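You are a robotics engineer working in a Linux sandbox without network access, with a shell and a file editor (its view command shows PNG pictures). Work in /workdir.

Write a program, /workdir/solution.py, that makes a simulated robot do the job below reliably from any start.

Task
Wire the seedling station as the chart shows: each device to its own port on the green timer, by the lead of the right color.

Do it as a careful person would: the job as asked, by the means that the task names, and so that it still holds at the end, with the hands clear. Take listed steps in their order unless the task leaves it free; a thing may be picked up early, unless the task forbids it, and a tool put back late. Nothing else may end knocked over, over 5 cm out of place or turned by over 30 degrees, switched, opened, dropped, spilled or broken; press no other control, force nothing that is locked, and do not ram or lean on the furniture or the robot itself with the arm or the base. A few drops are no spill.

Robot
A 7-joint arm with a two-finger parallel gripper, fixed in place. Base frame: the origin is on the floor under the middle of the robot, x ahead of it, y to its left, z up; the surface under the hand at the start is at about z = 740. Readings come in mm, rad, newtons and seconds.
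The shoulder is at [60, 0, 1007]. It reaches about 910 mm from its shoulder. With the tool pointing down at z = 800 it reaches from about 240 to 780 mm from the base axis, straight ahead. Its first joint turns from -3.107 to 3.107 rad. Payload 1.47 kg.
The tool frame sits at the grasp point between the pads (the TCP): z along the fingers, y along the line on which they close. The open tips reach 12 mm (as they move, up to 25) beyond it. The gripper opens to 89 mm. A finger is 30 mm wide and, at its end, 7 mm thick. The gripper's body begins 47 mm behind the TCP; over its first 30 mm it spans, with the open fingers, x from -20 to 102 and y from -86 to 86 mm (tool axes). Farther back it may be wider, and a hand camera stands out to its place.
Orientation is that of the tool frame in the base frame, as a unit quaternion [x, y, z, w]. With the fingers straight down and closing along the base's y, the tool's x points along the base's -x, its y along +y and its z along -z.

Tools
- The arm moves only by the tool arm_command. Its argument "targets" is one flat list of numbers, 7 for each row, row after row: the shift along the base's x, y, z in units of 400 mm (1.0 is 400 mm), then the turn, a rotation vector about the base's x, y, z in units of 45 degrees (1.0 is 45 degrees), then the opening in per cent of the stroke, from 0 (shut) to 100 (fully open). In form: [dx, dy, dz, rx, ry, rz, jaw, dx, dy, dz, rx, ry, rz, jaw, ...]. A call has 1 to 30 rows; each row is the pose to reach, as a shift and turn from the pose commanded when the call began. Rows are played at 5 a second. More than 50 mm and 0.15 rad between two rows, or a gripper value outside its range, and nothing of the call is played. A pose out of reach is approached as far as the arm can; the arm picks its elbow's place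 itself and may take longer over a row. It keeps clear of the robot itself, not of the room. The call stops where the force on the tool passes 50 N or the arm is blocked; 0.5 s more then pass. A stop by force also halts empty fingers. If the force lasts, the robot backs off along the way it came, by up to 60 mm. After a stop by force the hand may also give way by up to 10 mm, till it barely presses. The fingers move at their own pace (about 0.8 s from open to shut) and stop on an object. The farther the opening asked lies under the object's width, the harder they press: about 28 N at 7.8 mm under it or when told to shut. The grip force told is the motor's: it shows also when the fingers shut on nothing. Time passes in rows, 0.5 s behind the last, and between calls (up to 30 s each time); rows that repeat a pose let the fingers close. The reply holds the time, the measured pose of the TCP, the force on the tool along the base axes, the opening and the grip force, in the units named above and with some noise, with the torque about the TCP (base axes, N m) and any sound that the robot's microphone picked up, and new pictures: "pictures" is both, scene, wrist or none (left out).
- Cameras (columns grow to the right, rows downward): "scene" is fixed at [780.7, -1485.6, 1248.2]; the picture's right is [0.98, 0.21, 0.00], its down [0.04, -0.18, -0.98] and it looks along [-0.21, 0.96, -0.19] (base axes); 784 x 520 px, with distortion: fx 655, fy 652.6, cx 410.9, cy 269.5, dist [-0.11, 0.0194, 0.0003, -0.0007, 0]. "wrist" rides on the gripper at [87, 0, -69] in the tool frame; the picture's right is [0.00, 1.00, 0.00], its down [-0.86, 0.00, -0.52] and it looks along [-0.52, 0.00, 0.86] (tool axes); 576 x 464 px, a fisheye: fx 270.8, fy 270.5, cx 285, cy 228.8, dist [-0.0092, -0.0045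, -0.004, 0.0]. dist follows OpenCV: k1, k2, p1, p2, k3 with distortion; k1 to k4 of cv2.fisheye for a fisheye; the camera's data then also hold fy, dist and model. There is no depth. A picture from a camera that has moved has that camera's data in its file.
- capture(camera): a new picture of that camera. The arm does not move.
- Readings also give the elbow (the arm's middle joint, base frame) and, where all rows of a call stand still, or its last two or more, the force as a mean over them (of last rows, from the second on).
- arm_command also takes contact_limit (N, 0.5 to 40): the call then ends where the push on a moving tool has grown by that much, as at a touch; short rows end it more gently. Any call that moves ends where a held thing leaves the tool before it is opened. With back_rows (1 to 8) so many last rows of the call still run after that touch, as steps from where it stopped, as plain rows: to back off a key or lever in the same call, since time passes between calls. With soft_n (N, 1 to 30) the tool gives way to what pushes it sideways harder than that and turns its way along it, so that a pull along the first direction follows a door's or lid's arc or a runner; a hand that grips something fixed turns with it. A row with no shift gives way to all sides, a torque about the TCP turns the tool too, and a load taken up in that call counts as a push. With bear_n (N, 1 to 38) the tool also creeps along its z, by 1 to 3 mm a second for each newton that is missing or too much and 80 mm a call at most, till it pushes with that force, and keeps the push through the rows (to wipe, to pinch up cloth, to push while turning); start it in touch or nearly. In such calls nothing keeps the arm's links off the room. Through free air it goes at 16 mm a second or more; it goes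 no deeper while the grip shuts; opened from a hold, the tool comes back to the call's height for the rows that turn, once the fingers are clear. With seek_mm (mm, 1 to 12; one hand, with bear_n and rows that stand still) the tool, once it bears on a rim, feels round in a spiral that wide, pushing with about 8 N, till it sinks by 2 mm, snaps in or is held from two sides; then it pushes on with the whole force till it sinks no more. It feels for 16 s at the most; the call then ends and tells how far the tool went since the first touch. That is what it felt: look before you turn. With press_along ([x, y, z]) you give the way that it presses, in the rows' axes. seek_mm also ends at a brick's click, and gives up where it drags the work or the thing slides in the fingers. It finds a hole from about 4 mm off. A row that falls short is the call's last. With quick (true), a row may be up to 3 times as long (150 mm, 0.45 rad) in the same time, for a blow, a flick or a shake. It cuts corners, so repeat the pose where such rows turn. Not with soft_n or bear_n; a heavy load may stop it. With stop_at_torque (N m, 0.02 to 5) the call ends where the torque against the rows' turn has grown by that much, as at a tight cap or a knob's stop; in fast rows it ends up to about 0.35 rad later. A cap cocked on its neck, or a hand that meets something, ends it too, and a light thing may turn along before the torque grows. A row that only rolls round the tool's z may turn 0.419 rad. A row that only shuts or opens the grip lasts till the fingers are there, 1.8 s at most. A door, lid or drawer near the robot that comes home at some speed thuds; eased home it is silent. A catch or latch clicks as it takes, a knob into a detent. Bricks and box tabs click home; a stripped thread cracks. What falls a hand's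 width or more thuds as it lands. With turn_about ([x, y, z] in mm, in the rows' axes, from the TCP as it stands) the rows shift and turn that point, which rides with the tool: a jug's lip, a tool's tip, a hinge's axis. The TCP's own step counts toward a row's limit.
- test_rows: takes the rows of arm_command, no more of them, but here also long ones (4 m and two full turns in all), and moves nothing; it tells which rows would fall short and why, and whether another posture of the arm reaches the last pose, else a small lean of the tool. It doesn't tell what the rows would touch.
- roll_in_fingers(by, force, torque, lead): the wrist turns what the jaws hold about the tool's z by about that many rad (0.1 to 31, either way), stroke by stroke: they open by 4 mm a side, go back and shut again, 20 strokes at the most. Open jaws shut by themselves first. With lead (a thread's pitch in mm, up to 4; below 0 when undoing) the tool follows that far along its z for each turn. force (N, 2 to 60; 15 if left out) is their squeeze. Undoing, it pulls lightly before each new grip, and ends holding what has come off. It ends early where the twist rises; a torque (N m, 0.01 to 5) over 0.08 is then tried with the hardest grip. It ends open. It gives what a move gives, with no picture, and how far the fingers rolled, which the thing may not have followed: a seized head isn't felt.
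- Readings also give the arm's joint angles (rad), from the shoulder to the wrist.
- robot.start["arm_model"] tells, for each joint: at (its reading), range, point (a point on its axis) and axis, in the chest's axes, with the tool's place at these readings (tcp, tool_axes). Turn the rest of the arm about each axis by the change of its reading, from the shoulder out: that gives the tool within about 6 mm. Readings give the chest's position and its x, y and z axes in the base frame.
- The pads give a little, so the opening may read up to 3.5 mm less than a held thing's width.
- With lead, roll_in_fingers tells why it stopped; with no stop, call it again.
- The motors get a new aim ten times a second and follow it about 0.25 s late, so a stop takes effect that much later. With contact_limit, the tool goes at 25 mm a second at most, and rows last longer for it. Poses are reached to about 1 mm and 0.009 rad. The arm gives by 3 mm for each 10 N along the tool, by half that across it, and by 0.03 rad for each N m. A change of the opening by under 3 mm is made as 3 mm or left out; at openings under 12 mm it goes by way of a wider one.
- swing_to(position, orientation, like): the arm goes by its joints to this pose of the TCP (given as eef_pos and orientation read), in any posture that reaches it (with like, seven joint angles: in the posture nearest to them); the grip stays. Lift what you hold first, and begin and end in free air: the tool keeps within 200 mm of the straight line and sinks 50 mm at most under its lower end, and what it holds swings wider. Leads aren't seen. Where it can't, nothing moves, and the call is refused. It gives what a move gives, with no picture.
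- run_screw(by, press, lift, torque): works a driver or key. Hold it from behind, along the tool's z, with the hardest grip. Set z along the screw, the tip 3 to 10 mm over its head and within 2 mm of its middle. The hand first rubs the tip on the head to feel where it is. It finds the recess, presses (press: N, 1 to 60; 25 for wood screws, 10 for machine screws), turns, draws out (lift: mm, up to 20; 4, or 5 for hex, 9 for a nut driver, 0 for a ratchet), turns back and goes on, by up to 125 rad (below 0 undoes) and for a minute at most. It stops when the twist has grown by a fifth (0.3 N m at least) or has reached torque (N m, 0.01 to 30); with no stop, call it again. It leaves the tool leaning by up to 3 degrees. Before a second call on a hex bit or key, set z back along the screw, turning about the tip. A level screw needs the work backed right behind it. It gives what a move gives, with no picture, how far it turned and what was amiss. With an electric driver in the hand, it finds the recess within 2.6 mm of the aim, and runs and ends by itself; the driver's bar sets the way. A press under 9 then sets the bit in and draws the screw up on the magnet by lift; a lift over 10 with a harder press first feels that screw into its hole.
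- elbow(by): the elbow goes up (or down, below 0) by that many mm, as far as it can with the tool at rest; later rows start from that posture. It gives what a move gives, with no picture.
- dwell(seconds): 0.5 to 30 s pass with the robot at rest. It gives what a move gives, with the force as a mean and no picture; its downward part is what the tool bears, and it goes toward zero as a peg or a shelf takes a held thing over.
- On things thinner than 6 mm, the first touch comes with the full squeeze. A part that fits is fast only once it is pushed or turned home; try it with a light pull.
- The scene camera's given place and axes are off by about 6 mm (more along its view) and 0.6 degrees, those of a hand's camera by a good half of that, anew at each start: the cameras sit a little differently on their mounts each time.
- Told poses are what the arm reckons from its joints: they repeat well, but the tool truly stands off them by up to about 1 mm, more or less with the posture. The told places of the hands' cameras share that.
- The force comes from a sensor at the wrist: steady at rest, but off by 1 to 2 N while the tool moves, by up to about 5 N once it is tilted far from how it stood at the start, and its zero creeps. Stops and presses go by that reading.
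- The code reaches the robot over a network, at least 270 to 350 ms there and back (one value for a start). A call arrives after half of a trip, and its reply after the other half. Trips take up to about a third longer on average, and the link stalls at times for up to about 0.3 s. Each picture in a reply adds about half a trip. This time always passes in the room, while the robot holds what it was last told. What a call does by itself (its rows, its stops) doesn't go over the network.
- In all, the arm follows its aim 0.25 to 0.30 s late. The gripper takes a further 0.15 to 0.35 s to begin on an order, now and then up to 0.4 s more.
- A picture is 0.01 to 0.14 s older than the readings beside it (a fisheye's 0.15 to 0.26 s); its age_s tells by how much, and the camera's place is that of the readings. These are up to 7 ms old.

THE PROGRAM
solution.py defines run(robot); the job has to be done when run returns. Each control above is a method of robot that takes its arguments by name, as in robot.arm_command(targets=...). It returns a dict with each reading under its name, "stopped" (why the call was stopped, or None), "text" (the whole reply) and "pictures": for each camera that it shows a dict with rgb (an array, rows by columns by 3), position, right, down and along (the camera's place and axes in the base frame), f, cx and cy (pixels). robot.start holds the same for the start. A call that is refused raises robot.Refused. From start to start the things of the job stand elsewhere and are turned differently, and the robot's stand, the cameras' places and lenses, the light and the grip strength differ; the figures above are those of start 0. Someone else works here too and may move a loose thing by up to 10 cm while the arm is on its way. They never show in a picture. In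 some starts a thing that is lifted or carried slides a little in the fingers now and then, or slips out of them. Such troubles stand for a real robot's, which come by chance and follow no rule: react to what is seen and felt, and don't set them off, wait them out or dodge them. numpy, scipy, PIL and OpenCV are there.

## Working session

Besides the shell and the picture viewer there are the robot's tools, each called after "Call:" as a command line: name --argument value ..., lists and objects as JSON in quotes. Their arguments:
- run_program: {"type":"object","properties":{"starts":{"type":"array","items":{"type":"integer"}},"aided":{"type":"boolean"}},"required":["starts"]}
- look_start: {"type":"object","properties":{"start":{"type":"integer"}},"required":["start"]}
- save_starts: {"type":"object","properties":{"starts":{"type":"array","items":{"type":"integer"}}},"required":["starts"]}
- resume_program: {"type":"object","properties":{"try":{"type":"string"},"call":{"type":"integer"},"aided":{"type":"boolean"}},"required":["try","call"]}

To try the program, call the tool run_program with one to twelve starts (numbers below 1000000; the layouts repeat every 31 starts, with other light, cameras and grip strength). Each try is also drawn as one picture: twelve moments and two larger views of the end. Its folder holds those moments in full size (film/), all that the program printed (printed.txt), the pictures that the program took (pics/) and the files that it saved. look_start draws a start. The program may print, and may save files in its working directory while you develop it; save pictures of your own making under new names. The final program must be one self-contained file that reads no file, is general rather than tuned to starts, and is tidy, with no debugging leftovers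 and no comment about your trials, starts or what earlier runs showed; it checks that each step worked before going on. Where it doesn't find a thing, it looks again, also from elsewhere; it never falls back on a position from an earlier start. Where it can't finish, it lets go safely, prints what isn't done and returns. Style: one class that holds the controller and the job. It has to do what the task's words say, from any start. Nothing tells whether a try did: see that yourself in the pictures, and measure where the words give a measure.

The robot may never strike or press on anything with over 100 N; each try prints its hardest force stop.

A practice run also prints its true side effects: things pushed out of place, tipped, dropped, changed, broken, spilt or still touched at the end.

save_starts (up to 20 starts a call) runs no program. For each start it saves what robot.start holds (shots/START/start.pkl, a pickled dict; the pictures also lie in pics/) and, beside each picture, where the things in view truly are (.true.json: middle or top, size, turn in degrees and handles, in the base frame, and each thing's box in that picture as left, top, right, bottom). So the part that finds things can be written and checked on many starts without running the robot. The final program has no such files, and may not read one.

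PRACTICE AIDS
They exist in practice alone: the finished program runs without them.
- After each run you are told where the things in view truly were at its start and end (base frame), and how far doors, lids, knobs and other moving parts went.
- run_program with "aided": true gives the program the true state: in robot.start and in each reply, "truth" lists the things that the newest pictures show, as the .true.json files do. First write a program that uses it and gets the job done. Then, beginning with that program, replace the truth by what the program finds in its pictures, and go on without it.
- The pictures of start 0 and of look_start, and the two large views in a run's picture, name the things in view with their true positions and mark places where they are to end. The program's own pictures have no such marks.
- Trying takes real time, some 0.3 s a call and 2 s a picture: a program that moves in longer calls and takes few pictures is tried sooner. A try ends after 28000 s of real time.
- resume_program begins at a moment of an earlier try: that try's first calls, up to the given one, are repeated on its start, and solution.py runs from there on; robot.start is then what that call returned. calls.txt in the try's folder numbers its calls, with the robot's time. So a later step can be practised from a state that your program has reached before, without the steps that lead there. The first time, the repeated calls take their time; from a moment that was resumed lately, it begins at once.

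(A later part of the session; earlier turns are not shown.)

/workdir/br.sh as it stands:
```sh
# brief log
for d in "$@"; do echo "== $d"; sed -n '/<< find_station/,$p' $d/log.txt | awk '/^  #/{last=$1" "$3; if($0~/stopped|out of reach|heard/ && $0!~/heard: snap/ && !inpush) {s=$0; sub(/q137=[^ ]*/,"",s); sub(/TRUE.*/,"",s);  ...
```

```bash
cd /workdir && sh br.sh runs/011_start10 runs/011_start21 | cut -c1-200
```

```text
== runs/011_start10
 << find_station True
#7 t=24.2 GRIP [red, blue, yellow, white] -> (red, cord, [-28.5, -364.1, 4.5, 29.4, 0.0, 0.0], 22.0, cost 8.74, plug, [176.9, -289.9, 20.7], m 0.80 s 0.13) 
#8 t=28.3 GRIP [red, blue, yellow, white] -> (red, cord, [-28.4, -363.8, 4.5, 28.3, 0.0, 0.0], 22.0, cost 7.44, plug, [176.9, -289.9, 20.7], m 0.80 s 0.13) 
  #10 arm_ t=33.8 at=[-27.6, -364.9, 5.0, 28.5, -0.1, 0.2] F=[0.1, 0.3, 0.7] w=22.0   stopped in row 8: the force on the tool changed by as much as was asked; the commanded pose now lies on 
#12 t=37.0 DRAG [177.0, -290.0, 21.0] 247 [-175.0, -475.0, 30.0, 28.4, -0.1, 0.0] 
  #14 arm_ t=48.8 at=[-175.2, -474.9, 6.2, 28.5, 0.2, -0.1] F=[0.1, -0.1, 0.8] w=2.5   stopped in row 3: the force on the tool changed by as much as was asked; the commanded pose now lies on
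#16 t=51.7 << draw_out True
#18 t=57.8 GRIP [red, blue, yellow, white] -> (red, direct, [9.6, -368.0, 8.2, 34.5, 10.0, 0.0], 32.0, cost 2.12, plug, [14.5, -364.6, 34.5], m 0.84 s 0.36) 
#19 t=61.7 GRIP [red, blue, yellow, white] -> (red, direct, [9.5, -367.9, 8.2, 34.7, 10.0, 0.0], 32.0, cost 0.83, plug, [14.4, -364.5, 34.7], m 0.83 s 0.23) 
#37 t=116.0 << plug_in True
  #38 elbo t=117.3 at=[-33.0, -77.7, 100.0, -0.2, 9.8, 0.0] F=[0.1, -0.1, 0.1] w=27.9   out of reach, approached as far as the arm can: row 1
#42 t=127.8 GRIP [red] -> (red, cord, [-41.0, -393.0, 4.5, 333.6, 0.0, 0.0], 22.0, cost 5.97, plug, [57.8, -386.5, 16.8], m 0.83 s 0.33) 
#43 t=130.4 GRIP [red] -> (red, direct, [52.0, -388.3, 8.2, 16.8, 10.0, 0.0], 32.0, cost 2.15, plug, [57.8, -386.5, 16.8], m 0.83 s 0.33) 
#45 t=135.7 GRIP [red] -> (red, cord, [-40.7, -392.4, 4.5, 332.9, 0.0, 0.0], 22.0, cost 6.06, plug, [57.1, -386.5, 16.0], m 0.84 s 0.25) 
#46 t=139.6 GRIP [red] -> (red, direct, [51.4, -388.1, 8.2, 16.0, 10.0, 0.0], 32.0, cost 2.11, plug, [57.1, -386.5, 16.0], m 0.84 s 0.25) 
#48 t=144.7 GRIP [red] -> (red, cord, [-40.8, -392.4, 4.5, 333.0, 0.0, 0.0], 22.0, cost 6.07, plug, [57.5, -386.4, 16.1], m 0.85 s 0.26) 
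#49 t=148.5 GRIP [red] -> (red, direct, [51.8, -388.0, 8.2, 16.1, 10.0, 0.0], 32.0, cost 2.09, plug, [57.5, -386.4, 16.1], m 0.85 s 0.26) 
#51 t=155.0 GRIP [red] -> (red, cord, [-40.8, -392.3, 4.5, 333.0, 0.0, 0.0], 22.0, cost 6.07, plug, [57.4, -386.1, 16.0], m 0.85 s 0.24) 
#53 t=160.0 GRIP [red] -> (red, direct, [53.0, -387.6, 8.2, 14.8, 10.0, 0.0], 32.0, cost 2.42, plug, [58.8, -386.1, 14.8], m 0.82 s 0.34) 
#54 t=163.2 GRIP [red] -> (red, cord, [-40.7, -392.2, 4.5, 333.2, 0.0, 0.0], 22.0, cost 6.07, plug, [57.6, -385.7, 16.3], m 0.87 s 0.28) 
#55 t=167.1 GRIP [red] -> (red, direct, [51.9, -387.4, 8.2, 16.3, 10.0, 0.0], 32.0, cost 2.05, plug, [57.6, -385.7, 16.3], m 0.87 s 0.28) 
#57 t=173.8 GRIP [red] -> (red, cord, [-40.7, -392.5, 4.5, 333.0, 0.0, 0.0], 22.0, cost 6.05, plug, [56.4, -386.2, 16.6], m 0.86 s 0.26) 
#58 t=177.6 GRIP [red] -> (red, direct, [50.7, -387.9, 8.2, 16.6, 10.0, 0.0], 32.0, cost 2.07, plug, [56.4, -386.2, 16.6], m 0.86 s 0.26) 
#60 t=184.0 GRIP [red] -> (red, cord, [-40.7, -392.4, 4.5, 333.2, 0.0, 0.0], 22.0, cost 6.04, plug, [56.0, -386.4, 16.3], m 0.83 s 0.24) 
#61 t=187.8 GRIP [red] -> (red, direct, [50.2, -388.1, 8.2, 16.3, 10.0, 0.0], 32.0, cost 2.14, plug, [56.0, -386.4, 16.3], m 0.83 s 0.24) 
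#63 t=192.3 GRIP [red] -> (red, cord, [-40.8, -393.2, 4.5, 333.2, 0.0, 0.0], 22.0, cost 6.07, plug, [57.3, -386.5, 16.3], m 0.83 s 0.38) 
#64 t=195.3 GRIP [red] -> (red, direct, [51.6, -388.1, 8.2, 16.3, 10.0, 0.0], 32.0, cost 2.15, plug, [57.3, -386.5, 16.3], m 0.83 s 0.38) 
#66 t=201.8 GRIP [red] -> (red, cord, [-40.7, -392.4, 4.5, 332.8, 0.0, 0.0], 22.0, cost 6.07, plug, [57.9, -386.1, 15.7], m 0.85 s 0.26) 
#67 t=205.6 GRIP [red] -> (red, direct, [52.2, -387.8, 8.2, 15.7, 10.0, 0.0], 32.0, cost 2.08, plug, [57.9, -386.1, 15.7], m 0.85 s 0.26) 
#69 t=212.3 GRIP [red] -> (red, cord, [-40.8, -392.6, 4.5, 333.0, 0.0, 0.0], 22.0, cost 6.05, plug, [56.6, -386.4, 16.0], m 0.85 s 0.26) 
#70 t=216.2 GRIP [red] -> (red, direct, [50.9, -388.0, 8.2, 16.0, 10.0, 0.0], 32.0, cost 2.09, plug, [56.6, -386.4, 16.0], m 0.85 s 0.26) 
#72 t=221.5 GRIP [red] -> (red, cord, [-40.6, -392.4, 4.5, 332.9, 0.0, 0.0], 22.0, cost 6.05, plug, [56.9, -386.4, 16.2], m 0.84 s 0.23) 
#74 t=229.6 GRIP [red] -> (red, direct, [51.1, -388.0, 8.2, 16.2, 10.0, 0.0], 32.0, cost 2.96, plug, [56.9, -386.4, 16.2], m 0.84 s 0.23) 
#75 t=235.9 GRIP [red] -> (red, cord, [-40.8, -392.6, 4.5, 333.1, 0.0, 0.0], 22.0, cost 6.06, plug, [57.0, -386.5, 16.0], m 0.86 s 0.27) 
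#76 t=239.7 GRIP [red] -> (red, direct, [51.2, -388.1, 8.2, 16.0, 10.0, 0.0], 32.0, cost 2.06, plug, [57.0, -386.5, 16.0], m 0.86 s 0.27) 
#78 t=244.8 GRIP [red] -> (red, cord, [-40.6, -392.4, 4.5, 332.7, 0.0, 0.0], 22.0, cost 6.06, plug, [57.0, -386.3, 16.1], m 0.86 s 0.26) 
#79 t=248.6 GRIP [red] -> (red, direct, [51.3, -387.9, 8.2, 16.1, 10.0, 0.0], 32.0, cost 2.07, plug, [57.0, -386.3, 16.1], m 0.86 s 0.26) 
#81 t=253.8 GRIP [red] -> (red, cord, [-40.6, -392.3, 4.5, 333.0, 0.0, 0.0], 22.0, cost 6.06, plug, [57.0, -386.2, 16.2], m 0.85 s 0.24) 
#82 t=257.6 GRIP [red] -> (red, direct, [51.2, -387.9, 8.2, 16.2, 10.0, 0.0], 32.0, cost 2.11, plug, [57.0, -386.2, 16.2], m 0.85 s 0.24) 
#84 t=265.3 GRIP [red] -> (red, direct, [51.2, -387.9, 8.2, 16.2, 10.0, 0.0], 32.0, cost 3.29, plug, [57.0, -386.2, 16.2], m 0.85 s 0.24) 
#85 t=272.7 GRIP [red] -> (red, cord, [-40.7, -392.6, 4.5, 332.9, 0.0, 0.0], 22.0, cost 6.06, plug, [57.5, -386.5, 15.8], m 0.85 s 0.25) 
#86 t=276.5 GRIP [red] -> (red, direct, [51.8, -388.1, 8.2, 15.8, 10.0, 0.0], 32.0, cost 2.10, plug, [57.5, -386.5, 15.8], m 0.85 s 0.25) 
#88 t=281.6 GRIP [red] -> (red, cord, [-40.9, -391.9, 4.5, 332.6, 0.0, 0.0], 22.0, cost 6.07, plug, [57.5, -386.0, 16.1], m 0.85 s 0.24) 
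#89 t=285.4 GRIP [red] -> (red, direct, [51.7, -387.6, 8.2, 16.1, 10.0, 0.0], 32.0, cost 2.10, plug, [57.5, -386.0, 16.1], m 0.85 s 0.24) 
#91 t=290.5 GRIP [red] -> (red, cord, [-40.6, -392.3, 4.5, 332.8, 0.0, 0.0], 22.0, cost 6.06, plug, [57.2, -386.3, 15.9], m 0.86 s 0.26) 
#92 t=294.3 GRIP [red] -> (red, direct, [51.5, -387.9, 8.2, 15.9, 10.0, 0.0], 32.0, cost 2.07, plug, [57.2, -386.3, 15.9], m 0.86 s 0.26) 
  #93 elbo t=296.3 at=[-39.8, -392.0, 65.1, -27.2, -0.1, 0.1] F=[0.1, -0.0, 0.1] w=21.7   out of reach, approached as far as the arm can: row 1
#95 t=303.3 GRIP [red] -> (red, direct, [51.5, -387.9, 8.2, 15.9, 10.0, 0.0], 32.0, cost 3.18, plug, [57.2, -386.3, 15.9], m 0.86 s 0.26) 
#97 t=311.9 GRIP [red] -> (red, cord, [-40.8, -392.0, 4.5, 332.8, 0.0, 0.0], 22.0, cost 6.07, plug, [57.6, -386.0, 16.1], m 0.85 s 0.24) 
#98 t=315.8 GRIP [red] -> (red, direct, [51.8, -387.6, 8.2, 16.1, 10.0, 0.0], 32.0, cost 2.08, plug, [57.6, -386.0, 16.1], m 0.85 s 0.24) 
#100 t=321.0 GRIP [red] -> (red, cord, [-40.7, -392.4, 4.5, 332.9, 0.0, 0.0], 22.0, cost 6.06, plug, [57.5, -386.2, 16.2], m 0.86 s 0.24) 
#101 t=324.9 GRIP [red] -> (red, direct, [51.7, -387.8, 8.2, 16.2, 10.0, 0.0], 32.0, cost 2.08, plug, [57.5, -386.2, 16.2], m 0.86 s 0.24) 
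#103 t=330.1 GRIP [red] -> (red, cord, [-40.6, -392.4, 4.5, 333.0, 0.0, 0.0], 22.0, cost 6.06, plug, [57.3, -386.2, 16.3], m 0.86 s 0.25) 
#104 t=334.0 GRIP [red] -> (red, direct, [51.5, -387.9, 8.2, 16.3, 10.0, 0.0], 32.0, cost 2.07, plug, [57.3, -386.2, 16.3], m 0.86 s 0.25) 
  #105 elbo t=336.3 at=[-41.2, -392.2, 64.8, -26.9, 0.2, -0.0] F=[0.2, 0.1, 0.2] w=21.7   out of reach, approached as far as the arm can: row 1
#107 t=340.3 GRIP [red] -> (red, cord, [-41.1, -393.0, 4.5, 333.5, 0.0, 0.0], 22.0, cost 5.97, plug, [57.2, -386.4, 16.4], m 0.84 s 0.33) 
#108 t=342.9 GRIP [red] -> (red, direct, [51.4, -388.1, 8.2, 16.4, 10.0, 0.0], 32.0, cost 2.13, plug, [57.2, -386.4, 16.4], m 0.84 s 0.33) 
#110 t=348.1 GRIP [red] -> (red, cord, [-40.8, -392.3, 4.5, 333.0, 0.0, 0.0], 22.0, cost 6.07, plug, [57.5, -386.1, 16.1], m 0.86 s 0.24) 
#111 t=351.9 GRIP [red] -> (red, direct, [51.7, -387.8, 8.2, 16.1, 10.0, 0.0], 32.0, cost 2.08, plug, [57.5, -386.1, 16.1], m 0.86 s 0.24) 
#113 t=357.0 GRIP [red] -> (red, cord, [-41.0, -392.0, 4.5, 332.7, 0.0, 0.0], 22.0, cost 6.07, plug, [57.1, -386.1, 16.3], m 0.84 s 0.25) 
#114 t=360.8 GRIP [red] -> (red, direct, [51.4, -387.8, 8.2, 16.3, 10.0, 0.0], 32.0, cost 2.12, plug, [57.1, -386.1, 16.3], m 0.84 s 0.25) 
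#116 t=367.4 GRIP [red] -> (red, cord, [-40.8, -392.3, 4.5, 333.0, 0.0, 0.0], 22.0, cost 6.05, plug, [56.7, -386.1, 16.0], m 0.84 s 0.24) 
#118 t=372.4 GRIP [red] -> (red, direct, [52.9, -387.6, 8.2, 13.9, 10.0, 0.0], 32.0, cost 2.42, plug, [58.7, -386.1, 13.9], m 0.82 s 0.34) 
#119 t=375.6 GRIP [red] -> (red, cord, [-40.7, -391.8, 4.5, 332.7, 0.0, 0.0], 22.0, cost 6.07, plug, [57.6, -385.9, 16.1], m 0.85 s 0.27) 
#120 t=379.4 GRIP [red] -> (red, direct, [51.8, -387.6, 8.2, 16.1, 10.0, 0.0], 32.0, cost 2.10, plug, [57.6, -385.9, 16.1], m 0.85 s 0.27) 
#122 t=384.5 GRIP [red] -> (red, cord, [-40.6, -392.5, 4.5, 332.8, 0.0, 0.0], 22.0, cost 6.06, plug, [57.5, -386.2, 16.2], m 0.86 s 0.25) 
#123 t=388.4 GRIP [red] -> (red, direct, [51.7, -387.9, 8.2, 16.2, 10.0, 0.0], 32.0, cost 2.07, plug, [57.5, -386.2, 16.2], m 0.86 s 0.25) 
#125 t=393.5 GRIP [red] -> (red, cord, [-40.7, -392.4, 4.5, 332.8, 0.0, 0.0], 22.0, cost 6.06, plug, [57.2, -386.2, 16.3], m 0.84 s 0.25) 
#126 t=397.3 GRIP [red] -> (red, direct, [51.5, -387.9, 8.2, 16.3, 10.0, 0.0], 32.0, cost 2.11, plug, [57.2, -386.2, 16.3], m 0.84 s 0.25) 
#128 t=401.9 GRIP [red] -> (red, cord, [-40.9, -393.2, 4.5, 333.4, 0.0, 0.0], 22.0, cost 6.08, plug, [57.9, -385.9, 17.0], m 0.82 s 0.34) 
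#129 t=405.0 GRIP [red] -> (red, direct, [52.2, -387.7, 8.2, 17.0, 10.0, 0.0], 32.0, cost 2.20, plug, [57.9, -385.9, 17.0], m 0.82 s 0.34) 
#131 t=411.6 GRIP [red] -> (red, cord, [-40.7, -392.6, 4.5, 333.1, 0.0, 0.0], 22.0, cost 6.05, plug, [56.7, -386.6, 15.7], m 0.85 s 0.26) 
#132 t=415.3 GRIP [red] -> (red, direct, [50.9, -388.2, 8.2, 15.7, 10.0, 0.0], 32.0, cost 2.10, plug, [56.7, -386.6, 15.7], m 0.85 s 0.26) 
#134 t=420.6 GRIP [red] -> (red, cord, [-40.6, -392.4, 4.5, 332.7, 0.0, 0.0], 22.0, cost 6.06, plug, [57.3, -386.1, 16.4], m 0.86 s 0.25) 
#135 t=424.4 GRIP [red] -> (red, direct, [51.5, -387.8, 8.2, 16.4, 10.0, 0.0], 32.0, cost 2.07, plug, [57.3, -386.1, 16.4], m 0.86 s 0.25) 
#137 t=430.9 GRIP [red] -> (red, cord, [-40.7, -392.5, 4.5, 332.8, 0.0, 0.0], 22.0, cost 6.06, plug, [57.3, -386.3, 16.5], m 0.86 s 0.27) 
#139 t=439.2 GRIP [red] -> (red, direct, [51.5, -388.0, 8.2, 16.5, 10.0, 0.0], 32.0, cost 2.89, plug, [57.3, -386.3, 16.5], m 0.86 s 0.27) 
#140 t=445.7 GRIP [red] -> (red, cord, [-40.8, -393.4, 4.5, 333.2, 0.0, 0.0], 22.0, cost 6.05, plug, [56.7, -387.1, 16.2], m 0.84 s 0.24) 
#141 t=449.5 GRIP [red] -> (red, direct, [50.9, -388.8, 8.2, 16.2, 10.0, 0.0], 32.0, cost 2.12, plug, [56.7, -387.1, 16.2], m 0.84 s 0.24) 
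#143 t=454.7 GRIP [red] -> (red, cord, [-40.7, -392.3, 4.5, 332.8, 0.0, 0.0], 22.0, cost 6.06, plug, [57.4, -386.3, 16.0], m 0.85 s 0.24) 
#144 t=458.6 GRIP [red] -> (red, direct, [51.6, -387.9, 8.2, 16.0, 10.0, 0.0], 32.0, cost 2.09, plug, [57.4, -386.3, 16.0], m 0.85 s 0.24) 
#146 t=463.6 GRIP [red] -> (red, cord, [-40.7, -392.3, 4.5, 332.8, 0.0, 0.0], 22.0, cost 6.06, plug, [57.4, -386.1, 16.0], m 0.85 s 0.25) 
#147 t=467.6 GRIP [red] -> (red, direct, [51.6, -387.8, 8.2, 16.0, 10.0, 0.0], 32.0, cost 2.08, plug, [57.4, -386.1, 16.0], m 0.85 s 0.25) 
#149 t=475.5 GRIP [red] -> (red, direct, [51.6, -387.8, 8.2, 16.0, 10.0, 0.0], 32.0, cost 3.26, plug, [57.4, -386.1, 16.0], m 0.85 s 0.25) 
#150 t=482.8 GRIP [red] -> (red, cord, [-40.7, -392.4, 4.5, 333.0, 0.0, 0.0], 22.0, cost 6.07, plug, [57.5, -386.3, 16.1], m 0.85 s 0.25) 
#151 t=486.7 GRIP [red] -> (red, direct, [51.8, -387.9, 8.2, 16.1, 10.0, 0.0], 32.0, cost 2.09, plug, [57.5, -386.3, 16.1], m 0.85 s 0.25) 
#153 t=491.9 GRIP [red] -> (red, cord, [-40.7, -392.3, 4.5, 332.8, 0.0, 0.0], 22.0, cost 6.07, plug, [57.6, -386.0, 16.3], m 0.85 s 0.27) 
#154 t=495.8 GRIP [red] -> (red, direct, [51.9, -387.7, 8.2, 16.3, 10.0, 0.0], 32.0, cost 2.08, plug, [57.6, -386.0, 16.3], m 0.85 s 0.27) 
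#156 t=501.0 GRIP [red] -> (red, cord, [-40.7, -392.5, 4.5, 332.7, 0.0, 0.0], 22.0, cost 6.07, plug, [57.6, -386.4, 16.0], m 0.85 s 0.26) 
#157 t=504.9 GRIP [red] -> (red, direct, [51.8, -388.0, 8.2, 16.0, 10.0, 0.0], 32.0, cost 2.10, plug, [57.6, -386.4, 16.0], m 0.85 s 0.26) 
  #158 elbo t=506.9 at=[-40.5, -392.4, 64.1, -27.1, 0.2, 0.1] F=[0.2, -0.1, 0.2] w=22.4   out of reach, approached as far as the arm can: row 1
#160 t=514.1 GRIP [red] -> (red, direct, [51.8, -388.0, 8.2, 16.0, 10.0, 0.0], 32.0, cost 3.21, plug, [57.6, -386.4, 16.0], m 0.85 s 0.26) 
#162 t=522.5 GRIP [red] -> (red, cord, [-40.6, -391.7, 4.5, 332.8, 0.0, 0.0], 22.0, cost 6.06, plug, [57.2, -385.7, 16.4], m 0.86 s 0.26) 
#163 t=526.3 GRIP [red] -> (red, direct, [51.5, -387.4, 8.2, 16.4, 10.0, 0.0], 32.0, cost 2.06, plug, [57.2, -385.7, 16.4], m 0.86 s 0.26) 
#165 t=531.3 GRIP [red] -> (red, cord, [-40.6, -392.4, 4.5, 332.7, 0.0, 0.0], 22.0, cost 6.07, plug, [57.6, -386.2, 16.2], m 0.86 s 0.27) 
#166 t=535.1 GRIP [red] -> (red, direct, [51.8, -387.9, 8.2, 16.2, 10.0, 0.0], 32.0, cost 2.07, plug, [57.6, -386.2, 16.2], m 0.86 s 0.27) 
#168 t=541.6 GRIP [red] -> (red, cord, [-40.6, -392.6, 4.5, 332.8, 0.0, 0.0], 22.0, cost 6.05, plug, [56.6, -386.7, 15.9], m 0.85 s 0.25) 
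#169 t=545.5 GRIP [red] -> (red, direct, [50.8, -388.4, 8.2, 15.9, 10.0, 0.0], 32.0, cost 2.09, plug, [56.6, -386.7, 15.9], m 0.85 s 0.25) 
#173 t=556.9 {timer HEAT: red}
== runs/011_start21
 << find_station True
#7 t=24.5 GRIP [red, blue, yellow, white] -> (red, cord, [-56.4, -297.4, 4.5, 0.2, 0.0, 0.0], 22.0, cost 7.94, plug, [131.1, -315.5, -3.8], m 0.83 s 0.28) 
#8 t=28.4 GRIP [red, blue, yellow, white] -> (red, cord, [-55.8, -297.2, 4.5, 359.4, 0.0, 0.0], 22.0, cost 6.60, plug, [131.1, -315.5, -3.8], m 0.83 s 0.28) 
  #10 arm_ t=33.8 at=[-55.8, -297.0, 4.5, -0.4, 0.1, 0.3] F=[-0.1, 0.3, 0.7] w=21.6   stopped in row 9: the force on the tool changed by as much as was asked; the commanded pose now lies on 
#12 t=37.0 DRAG [131.0, -316.0, -4.0] 188 [-150.0, -525.0, 30.0, -0.9, 0.1, 0.0] 
  #14 arm_ t=51.1 at=[-149.3, -525.5, 8.0, -0.8, 0.1, -0.0] F=[-0.4, 0.3, 1.2] w=2.8   stopped in row 3: the force on the tool changed by as much as was asked; the commanded pose now lies on
#16 t=54.4 << draw_out True
#18 t=58.7 GRIP [red, blue, yellow, white] -> (red, cord, [-127.5, -536.0, 4.5, 48.0, 0.0, 0.0], 22.0, cost 7.35, plug, [6.0, -426.2, 15.5], m 0.66 s 0.11) 
#19 t=63.4 GRIP [red, blue, yellow, white] -> (red, cord, [-127.7, -536.1, 4.5, 47.7, 0.0, 0.0], 22.0, cost 4.23, plug, [-69.9, -483.5, 221.6], m 0.62 s 0.05) 
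  #21 arm_ t=68.7 at=[-127.9, -536.6, 4.6, 47.7, -0.2, 0.1] F=[-0.4, 0.2, 0.5] w=22.4   stopped in row 9: the force on the tool changed by as much as was asked; the commanded pose now lies o
#23 t=72.0 DRAG [-70.0, -483.0, 222.0] 78 [-175.0, -400.0, 30.0, 47.7, -0.2, 0.0] 
  #25 arm_ t=81.9 at=[-175.1, -400.0, 8.7, 47.7, -0.2, 0.1] F=[-0.7, 0.6, 2.4] w=2.8   stopped in row 3: the force on the tool changed by as much as was asked; the commanded pose now lies on
< truncated lines 115-121 >
... s 0.25) 
#41 t=127.8 GRIP [red, blue, yellow, white] -> (blue, direct, [125.4, -422.9, 8.2, -2.4, 10.0, 0.0], 32.0, cost 1.04, plug, [131.4, -423.2, -2.4], m 0.84 s 0.22) 
#59 t=185.1 << plug_in True
#61 t=189.9 GRIP [blue] -> (blue, direct, [-108.1, -262.7, 8.2, 281.6, 10.0, 0.0], 32.0, cost 2.52, plug, [-106.9, -268.6, 281.6], m 0.83 s 0.37) 
#63 t=202.7 GRIP [blue] -> (blue, direct, [-110.2, -262.4, 8.2, 281.5, 10.0, 0.0], 32.0, cost 0.73, plug, [-109.1, -268.3, 281.5], m 0.85 s 0.26) 
#80 t=247.4 << plug_in True
  #81 elbo t=248.8 at=[-33.4, -25.4, 99.2, -0.0, 10.1, -0.3] F=[-0.1, 0.1, 0.0] w=28.1   out of reach, approached as far as the arm can: row 1
#85 t=259.8 GRIP [red, yellow, white] -> (red, cord, [-168.3, -409.2, 4.5, -170.8, 0.0, 0.0], 22.0, cost 7.27, plug, [-5.5, -395.6, 27.6], m 0.66 s 0.02) 
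#86 t=265.5 GRIP [red, yellow, white] -> (red, cord, [-168.1, -407.8, 4.5, -170.9, 0.0, 0.0], 22.0, cost 5.77, plug, [-5.5, -395.6, 27.6], m 0.66 s 0.02) 
  #88 arm_ t=270.2 at=[-168.0, -407.5, 4.9, -171.0, -0.0, 0.4] F=[-0.3, -0.0, 0.5] w=21.6   stopped in row 8: the force on the tool changed by as much as was asked; the commanded pose now li
#90 t=273.5 DRAG [-5.0, -396.0, 28.0] 165 [-175.0, -225.0, 30.0, 189.0, -0.0, 0.0] 
  #92 arm_ t=284.8 at=[-175.1, -225.5, 8.2, -170.9, -0.3, 0.0] F=[-0.0, 0.3, 1.1] w=3.2   stopped in row 3: the force on the tool changed by as much as was asked; the commanded pose now lies
#94 t=288.2 << draw_out True
#96 t=295.1 GRIP [red, yellow, white] -> (red, cord, [-111.0, -278.4, 4.5, 321.9, 0.0, 0.0], 22.0, cost 5.70, plug, [-65.9, -325.5, 305.7], m 0.70 s 0.08) 
#97 t=298.3 GRIP [red, yellow, white] -> (red, cord, [-110.6, -277.0, 4.5, 321.4, 0.0, 0.0], 22.0, cost 4.35, plug, [-58.0, -323.1, 158.9], m 0.77 s 0.09) 
  #99 arm_ t=303.5 at=[-110.5, -277.7, 4.5, -38.6, 0.0, 0.1] F=[-0.0, 0.1, 0.7] w=22.0   stopped in row 9: the force on the tool changed by as much as was asked; the commanded pose now lies 
#101 t=306.8 DRAG [-58.0, -323.0, 159.0] 70 [-175.0, -375.0, 30.0, 312.6, 0.1, 0.0] 
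#105 t=318.5 << draw_out True
#107 t=322.8 GRIP [red, yellow, white] -> (red, cord, [-170.0, -377.6, 4.5, 314.1, 0.0, 0.0], 22.0, cost 5.70, plug, [-127.5, -422.8, 308.5], m 0.70 s 0.09) 
#108 t=326.1 GRIP [red, yellow, white] -> (red, cord, [-168.5, -377.5, 4.5, 315.0, 0.0, 0.0], 22.0, cost 4.26, plug, [-123.7, -419.6, 159.8], m 0.73 s 0.02) 
  #110 arm_ t=331.0 at=[-168.5, -377.2, 4.5, -45.1, -0.1, -0.0] F=[-0.1, 0.2, 0.4] w=22.0   stopped in row 8: the force on the tool changed by as much as was asked; the commanded pose now li
#112 t=334.0 DRAG [-124.0, -420.0, 160.0] 62 [-100.0, -300.0, 30.0, 314.9, -0.1, 0.0] 
#116 t=345.1 << draw_out True
#118 t=349.2 GRIP [red, yellow, white] -> (red, direct, [-50.3, -346.1, 8.2, 161.7, 10.0, 0.0], 25.0, cost 3.35, plug, [-56.0, -344.2, 161.7], m 0.72 s 0.05) 
#120 t=357.9 GRIP [red, yellow, white] -> None 
#122 t=365.9 GRIP [red, yellow, white] -> (red, cord, [-97.7, -307.2, 4.5, 319.8, 0.0, 0.0], 22.0, cost 5.92, plug, [-59.7, -350.1, 304.2], m 0.61 s 0.09) 
#123 t=369.0 GRIP [red, yellow, white] -> (red, plug, [-53.8, -343.0, 5.3, 315.8, 0.0, 0.0], 40.5, cost 7.23, plug, [-53.8, -343.0, 160.8], m 0.72 s 0.04) 
#125 t=372.9 GRIP [red, yellow, white] -> None 
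  #126 elbo t=375.1 at=[-54.1, -344.2, 65.6, -44.2, 0.1, 0.1] F=[0.1, 0.5, -0.4] w=40.0   out of reach, approached as far as the arm can: row 1
#128 t=382.4 GRIP [red, yellow, white] -> (yellow, direct, [39.2, 376.9, 8.2, 6.9, 10.0, 0.0], 32.0, cost 2.45, plug, [45.2, 377.6, 6.9], m 0.78 s 0.23) 
#129 t=386.0 GRIP [red, yellow, white] -> (yellow, cord, [-14.3, 369.8, 4.5, 7.0, 0.0, 0.0], 22.0, cost 5.72, plug, [43.7, 379.4, 9.8], m 0.86 s 0.28) 
#130 t=388.5 GRIP [red, yellow, white] -> (yellow, direct, [37.8, 378.4, 8.2, 9.8, 10.0, 0.0], 32.0, cost 1.91, plug, [43.7, 379.4, 9.8], m 0.86 s 0.28) 
#132 t=392.5 GRIP [red, yellow, white] -> (yellow, cord, [-14.3, 369.5, 4.5, 6.5, 0.0, 0.0], 22.0, cost 5.72, plug, [43.9, 379.4, 10.5], m 0.85 s 0.26) 
#133 t=395.0 GRIP [red, yellow, white] -> (yellow, direct, [38.0, 378.3, 8.2, 10.5, 10.0, 0.0], 32.0, cost 1.95, plug, [43.9, 379.4, 10.5], m 0.85 s 0.26) 
#135 t=398.7 GRIP [red, yellow, white] -> (yellow, cord, [-14.5, 369.6, 4.5, 6.8, 0.0, 0.0], 22.0, cost 5.73, plug, [43.1, 379.4, 10.6], m 0.85 s 0.28) 
#136 t=401.2 GRIP [red, yellow, white] -> (yellow, direct, [37.2, 378.3, 8.2, 10.6, 10.0, 0.0], 32.0, cost 1.95, plug, [43.1, 379.4, 10.6], m 0.85 s 0.28) 
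  #137 elbo t=403.5 at=[-14.1, 369.6, 64.2, 7.2, 0.1, -0.1] F=[-0.2, 0.2, 0.2] w=21.6   out of reach, approached as far as the arm can: row 1
#139 t=413.7 GRIP [red, yellow, white] -> (yellow, direct, [37.2, 378.3, 8.2, 10.6, 10.0, 0.0], 32.0, cost 3.23, plug, [43.1, 379.4, 10.6], m 0.85 s 0.28) 
#141 t=422.7 GRIP [red, yellow, white] -> (yellow, cord, [-14.1, 370.2, 4.5, 6.8, 0.0, 0.0], 22.0, cost 5.73, plug, [43.3, 379.8, 10.1], m 0.86 s 0.28) 
#142 t=425.2 GRIP [red, yellow, white] -> (yellow, direct, [37.3, 378.8, 8.2, 10.1, 10.0, 0.0], 32.0, cost 1.94, plug, [43.3, 379.8, 10.1], m 0.86 s 0.28) 
#144 t=429.0 GRIP [red, yellow, white] -> (yellow, cord, [-14.5, 369.6, 4.5, 7.2, 0.0, 0.0], 22.0, cost 5.73, plug, [43.2, 379.3, 10.1], m 0.86 s 0.29) 
#145 t=431.4 GRIP [red, yellow, white] -> (yellow, direct, [37.3, 378.2, 8.2, 10.1, 10.0, 0.0], 32.0, cost 1.93, plug, [43.2, 379.3, 10.1], m 0.86 s 0.29) 
#147 t=435.1 GRIP [red, yellow, white] -> (yellow, cord, [-14.5, 369.8, 4.5, 7.2, 0.0, 0.0], 22.0, cost 5.72, plug, [43.6, 379.5, 10.5], m 0.86 s 0.26) 
#148 t=437.6 GRIP [red, yellow, white] -> (yellow, direct, [37.7, 378.4, 8.2, 10.5, 10.0, 0.0], 32.0, cost 1.93, plug, [43.6, 379.5, 10.5], m 0.86 s 0.26) 
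  #149 elbo t=440.0 at=[-13.7, 369.8, 64.5, 7.0, -0.3, -0.1] F=[0.1, 0.3, 0.0] w=21.6   out of reach, approached as far as the arm can: row 1
#151 t=444.2 GRIP [red, yellow, white] -> (yellow, cord, [-55.4, 310.6, 4.5, 14.4, 0.0, 0.0], 22.0, cost 6.68, plug, [52.0, 331.6, 7.9], m 0.84 s 0.38) 
#152 t=447.6 GRIP [red, yellow, white] -> (yellow, direct, [37.7, 377.9, 8.2, 9.6, 10.0, 0.0], 32.0, cost 2.05, plug, [43.6, 378.9, 9.6], m 0.86 s 0.41) 
#154 t=452.2 GRIP [red, yellow, white] -> (yellow, cord, [-14.2, 369.8, 4.5, 6.1, 0.0, 0.0], 22.0, cost 5.72, plug, [43.6, 379.5, 10.3], m 0.85 s 0.26) 
#155 t=454.9 GRIP [red, yellow, white] -> (yellow, direct, [37.7, 378.4, 8.2, 10.3, 10.0, 0.0], 32.0, cost 1.95, plug, [43.6, 379.5, 10.3], m 0.85 s 0.26) 
#157 t=459.1 GRIP [red, yellow, white] -> (yellow, cord, [-14.3, 369.6, 4.5, 6.6, 0.0, 0.0], 22.0, cost 5.72, plug, [43.8, 379.4, 10.6], m 0.85 s 0.27) 
#158 t=461.6 GRIP [red, yellow, white] -> (yellow, direct, [37.9, 378.3, 8.2, 10.6, 10.0, 0.0], 32.0, cost 1.96, plug, [43.8, 379.4, 10.6], m 0.85 s 0.27) 
#160 t=465.4 GRIP [red, yellow, white] -> (yellow, cord, [-14.3, 369.7, 4.5, 6.9, 0.0, 0.0], 22.0, cost 5.75, plug, [43.9, 379.4, 10.6], m 0.86 s 0.27) 
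#162 t=470.1 GRIP [red, yellow, white] -> (yellow, cord, [-55.3, 310.5, 4.5, 15.2, 0.0, 0.0], 22.0, cost 6.67, plug, [52.0, 331.5, 8.0], m 0.85 s 0.39) 
#163 t=473.5 GRIP [red, yellow, white] -> (yellow, direct, [38.5, 377.7, 8.2, 9.2, 10.0, 0.0], 32.0, cost 2.09, plug, [44.4, 378.6, 9.2], m 0.84 s 0.40) 
#165 t=479.8 GRIP [red, yellow, white] -> (yellow, cord, [-14.3, 369.6, 4.5, 6.4, 0.0, 0.0], 22.0, cost 5.72, plug, [43.9, 379.3, 10.1], m 0.86 s 0.27) 
#166 t=482.3 GRIP [red, yellow, white] -> (yellow, direct, [38.0, 378.2, 8.2, 10.1, 10.0, 0.0], 32.0, cost 1.93, plug, [43.9, 379.3, 10.1], m 0.86 s 0.27) 
#168 t=486.0 GRIP [red, yellow, white] -> (yellow, cord, [-14.3, 369.6, 4.5, 6.8, 0.0, 0.0], 22.0, cost 5.73, plug, [43.1, 379.3, 10.5], m 0.86 s 0.28) 
#169 t=488.6 GRIP [red, yellow, white] -> (yellow, direct, [37.2, 378.2, 8.2, 10.5, 10.0, 0.0], 32.0, cost 1.93, plug, [43.1, 379.3, 10.5], m 0.86 s 0.28) 
#171 t=492.4 GRIP [red, yellow, white] -> (yellow, cord, [-14.2, 369.9, 4.5, 7.1, 0.0, 0.0], 22.0, cost 5.72, plug, [43.8, 379.5, 10.7], m 0.86 s 0.28) 
#173 t=504.4 GRIP [red, yellow, white] -> (yellow, direct, [37.9, 378.4, 8.2, 10.7, 10.0, 0.0], 32.0, cost 3.23, plug, [43.8, 379.5, 10.7], m 0.86 s 0.28) 
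#175 t=513.1 GRIP [red, yellow, white] -> (yellow, cord, [-14.5, 369.5, 4.5, 6.3, 0.0, 0.0], 22.0, cost 5.72, plug, [44.0, 379.3, 10.3], m 0.86 s 0.28) 
#176 t=515.6 GRIP [red, yellow, white] -> (yellow, direct, [38.1, 378.2, 8.2, 10.3, 10.0, 0.0], 32.0, cost 1.93, plug, [44.0, 379.3, 10.3], m 0.86 s 0.28) 
#178 t=519.4 GRIP [red, yellow, white] -> (yellow, cord, [-14.3, 369.7, 4.5, 6.9, 0.0, 0.0], 22.0, cost 5.73, plug, [43.4, 379.3, 10.2], m 0.86 s 0.29) 
#179 t=522.0 GRIP [red, yellow, white] -> (yellow, direct, [37.4, 378.2, 8.2, 10.2, 10.0, 0.0], 32.0, cost 1.92, plug, [43.4, 379.3, 10.2], m 0.86 s 0.29) 
#181 t=525.8 GRIP [red, yellow, white] -> (yellow, cord, [-14.0, 369.4, 4.5, 7.0, 0.0, 0.0], 22.0, cost 5.72, plug, [43.8, 379.3, 11.0], m 0.87 s 0.26) 
#182 t=528.3 GRIP [red, yellow, white] -> (yellow, direct, [37.9, 378.2, 8.2, 11.0, 10.0, 0.0], 32.0, cost 1.91, plug, [43.8, 379.3, 11.0], m 0.87 s 0.26) 
  #183 elbo t=530.8 at=[-14.3, 369.3, 64.4, 7.4, 0.1, -0.1] F=[-0.0, 0.1, 0.3] w=22.4   out of reach, approached as far as the arm can: row 1
#185 t=538.5 GRIP [red, yellow, white] -> (yellow, direct, [37.9, 378.2, 8.2, 11.0, 10.0, 0.0], 32.0, cost 2.82, plug, [43.8, 379.3, 11.0], m 0.87 s 0.26) 
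#186 t=543.5 GRIP [red, yellow, white] -> (red, direct, [-50.8, -347.2, 8.2, 161.0, 10.0, 0.0], 32.0, cost 3.84, plug, [-56.5, -345.2, 161.0], m 0.71 s 0.07) 
#188 t=553.8 GRIP [red, yellow, white] -> (yellow, direct, [39.8, 378.9, 8.2, 9.9, 10.0, 0.0], 32.0, cost 3.23, plug, [45.7, 380.0, 9.9], m 0.86 s 0.26) 
#190 t=564.1 GRIP [red, yellow, white] -> (red, direct, [-61.4, -342.4, 8.2, 300.7, 10.0, 0.0], 32.0, cost 3.72, plug, [-58.4, -347.5, 300.7], m 0.69 s 0.15) 
#191 t=572.0 GRIP [red, yellow, white] -> (yellow, direct, [39.2, 378.3, 8.2, 10.2, 10.0, 0.0], 32.0, cost 3.10, plug, [45.1, 379.3, 10.2], m 0.86 s 0.28) 
#192 t=579.8 GRIP [red, yellow, white] -> (red, direct, [-49.8, -345.4, 8.2, 161.6, 10.0, 0.0], 32.0, cost 3.91, plug, [-55.5, -343.5, 161.6], m 0.70 s 0.06) 
#194 t=590.0 GRIP [red, yellow, white] -> (yellow, direct, [38.8, 378.7, 8.2, 10.0, 10.0, 0.0], 32.0, cost 3.23, plug, [44.7, 379.8, 10.0], m 0.86 s 0.28) 
#196 t=598.5 GRIP [red, yellow, white] -> (yellow, direct, [38.8, 378.7, 8.2, 10.0, 10.0, 0.0], 32.0, cost 3.20, plug, [44.7, 379.8, 10.0], m 0.86 s 0.28) 
#198 t=609.4 GRIP [red, yellow, white] -> (yellow, cord, [-14.3, 369.7, 4.5, 6.5, 0.0, 0.0], 22.0, cost 5.72, plug, [43.9, 379.5, 10.4], m 0.85 s 0.28) 
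#199 t=611.9 GRIP [red, yellow, white] -> (yellow, direct, [38.0, 378.4, 8.2, 10.4, 10.0, 0.0], 32.0, cost 1.95, plug, [43.9, 379.5, 10.4], m 0.85 s 0.28) 
#201 t=615.5 GRIP [red, yellow, white] -> (yellow, cord, [-14.3, 369.9, 4.5, 6.8, 0.0, 0.0], 22.0, cost 5.72, plug, [43.9, 379.6, 10.2], m 0.86 s 0.28) 
#202 t=618.0 GRIP [red, yellow, white] -> (yellow, direct, [38.0, 378.5, 8.2, 10.2, 10.0, 0.0], 32.0, cost 1.93, plug, [43.9, 379.6, 10.2], m 0.86 s 0.28) 
#204 t=621.6 GRIP [red, yellow, white] -> (yellow, cord, [-14.3, 369.6, 4.5, 7.0, 0.0, 0.0], 22.0, cost 5.71, plug, [44.4, 379.5, 10.7], m 0.86 s 0.28) 
#205 t=624.1 GRIP [red, yellow, white] -> (yellow, direct, [38.5, 378.4, 8.2, 10.7, 10.0, 0.0], 32.0, cost 1.92, plug, [44.4, 379.5, 10.7], m 0.86 s 0.28) 
  #206 elbo t=626.1 at=[-14.4, 369.3, 64.8, 7.1, 0.1, 0.1] F=[-0.1, 0.2, 0.3] w=22.0   out of reach, approached as far as the arm can: row 1
#210 t=636.9 GRIP [red, yellow, white] -> (yellow, direct, [38.7, 376.4, 8.2, 4.1, 10.0, 0.0], 25.0, cost 3.07, plug, [44.7, 376.8, 4.1], m 0.74 s 0.20) 
#211 t=640.5 GRIP [red, yellow, white] -> (yellow, cord, [-14.4, 369.5, 4.5, 6.6, 0.0, 0.0], 22.0, cost 5.69, plug, [45.7, 380.0, 11.0], m 0.87 s 0.28) 
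#212 t=642.9 GRIP [red, yellow, white] -> (yellow, direct, [39.8, 378.8, 8.2, 11.0, 10.0, 0.0], 32.0, cost 1.90, plug, [45.7, 380.0, 11.0], m 0.87 s 0.28) 
#214 t=646.8 GRIP [red, yellow, white] -> (yellow, cord, [-14.1, 369.5, 4.5, 6.9, 0.0, 0.0], 22.0, cost 5.76, plug, [44.0, 379.2, 10.2], m 0.85 s 0.27) 
#215 t=649.3 GRIP [red, yellow, white] -> (yellow, direct, [38.1, 378.1, 8.2, 10.2, 10.0, 0.0], 32.0, cost 1.95, plug, [44.0, 379.2, 10.2], m 0.85 s 0.27) 
#217 t=653.4 GRIP [red, yellow, white] -> (yellow, cord, [-14.4, 369.6, 4.5, 6.9, 0.0, 0.0], 22.0, cost 5.73, plug, [43.2, 379.1, 10.6], m 0.86 s 0.28) 
#218 t=655.9 GRIP [red, yellow, white] -> (yellow, direct, [37.3, 378.0, 8.2, 10.6, 10.0, 0.0], 32.0, cost 1.93, plug, [43.2, 379.1, 10.6], m 0.86 s 0.28) 
#220 t=660.9 GRIP [red, yellow, white] -> (yellow, cord, [-15.1, 369.4, 4.5, 6.3, 0.0, 0.0], 22.0, cost 6.21, plug, [44.5, 379.0, 9.6], m 0.85 s 0.39) 
#221 t=663.9 GRIP [red, yellow, white] -> (yellow, direct, [38.6, 378.0, 8.2, 9.6, 10.0, 0.0], 32.0, cost 1.95, plug, [44.5, 379.0, 9.6], m 0.85 s 0.39) 
#223 t=667.7 GRIP [red, yellow, white] -> (yellow, cord, [-14.3, 369.6, 4.5, 6.9, 0.0, 0.0], 22.0, cost 5.72, plug, [44.0, 379.4, 10.2], m 0.87 s 0.29) 
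#224 t=670.4 GRIP [red, yellow, white] -> (yellow, direct, [38.1, 378.3, 8.2, 10.2, 10.0, 0.0], 32.0, cost 1.91, plug, [44.0, 379.4, 10.2], m 0.87 s 0.29) 
#226 t=674.3 GRIP [red, yellow, white] -> (yellow, cord, [-14.4, 369.6, 4.5, 6.6, 0.0, 0.0], 22.0, cost 5.75, plug, [43.9, 379.1, 10.3], m 0.86 s 0.27) 
#227 t=676.9 GRIP [red, yellow, white] -> (yellow, direct, [38.0, 378.1, 8.2, 10.3, 10.0, 0.0], 32.0, cost 1.93, plug, [43.9, 379.1, 10.3], m 0.86 s 0.27) 
#229 t=680.5 GRIP [red, yellow, white] -> (yellow, cord, [-14.4, 369.7, 4.5, 6.9, 0.0, 0.0], 22.0, cost 5.72, plug, [43.8, 379.4, 10.2], m 0.85 s 0.28) 
#231 t=686.8 GRIP [red, yellow, white] -> (yellow, cord, [-14.3, 369.6, 4.5, 5.8, 0.0, 0.0], 22.0, cost 6.15, plug, [44.4, 378.8, 8.8], m 0.84 s 0.38) 
#232 t=689.8 GRIP [red, yellow, white] -> (yellow, direct, [37.6, 377.8, 8.2, 11.5, 10.0, 0.0], 32.0, cost 1.97, plug, [43.5, 379.0, 11.5], m 0.85 s 0.26) 
#234 t=693.6 GRIP [red, yellow, white] -> (yellow, cord, [-14.4, 369.7, 4.5, 6.6, 0.0, 0.0], 22.0, cost 5.75, plug, [44.1, 379.3, 10.7], m 0.86 s 0.28) 
#235 t=696.1 GRIP [red, yellow, white] -> (yellow, direct, [38.2, 378.2, 8.2, 10.7, 10.0, 0.0], 32.0, cost 1.93, plug, [44.1, 379.3, 10.7], m 0.86 s 0.28) 
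#237 t=699.9 GRIP [red, yellow, white] -> (yellow, cord, [-14.4, 369.8, 4.5, 6.9, 0.0, 0.0], 22.0, cost 5.73, plug, [43.4, 379.5, 10.6], m 0.85 s 0.26) 
#238 t=702.4 GRIP [red, yellow, white] -> (yellow, direct, [37.2, 377.9, 8.2, 10.4, 10.0, 0.0], 32.0, cost 1.94, plug, [43.1, 378.9, 10.4], m 0.85 s 0.26) 
#240 t=706.3 GRIP [red, yellow, white] -> (yellow, cord, [-14.5, 369.6, 4.5, 7.1, 0.0, 0.0], 22.0, cost 5.75, plug, [44.0, 379.4, 10.3], m 0.86 s 0.27) 
#245 t=726.0 {soil probe: blue, timer PROBE: blue}
```

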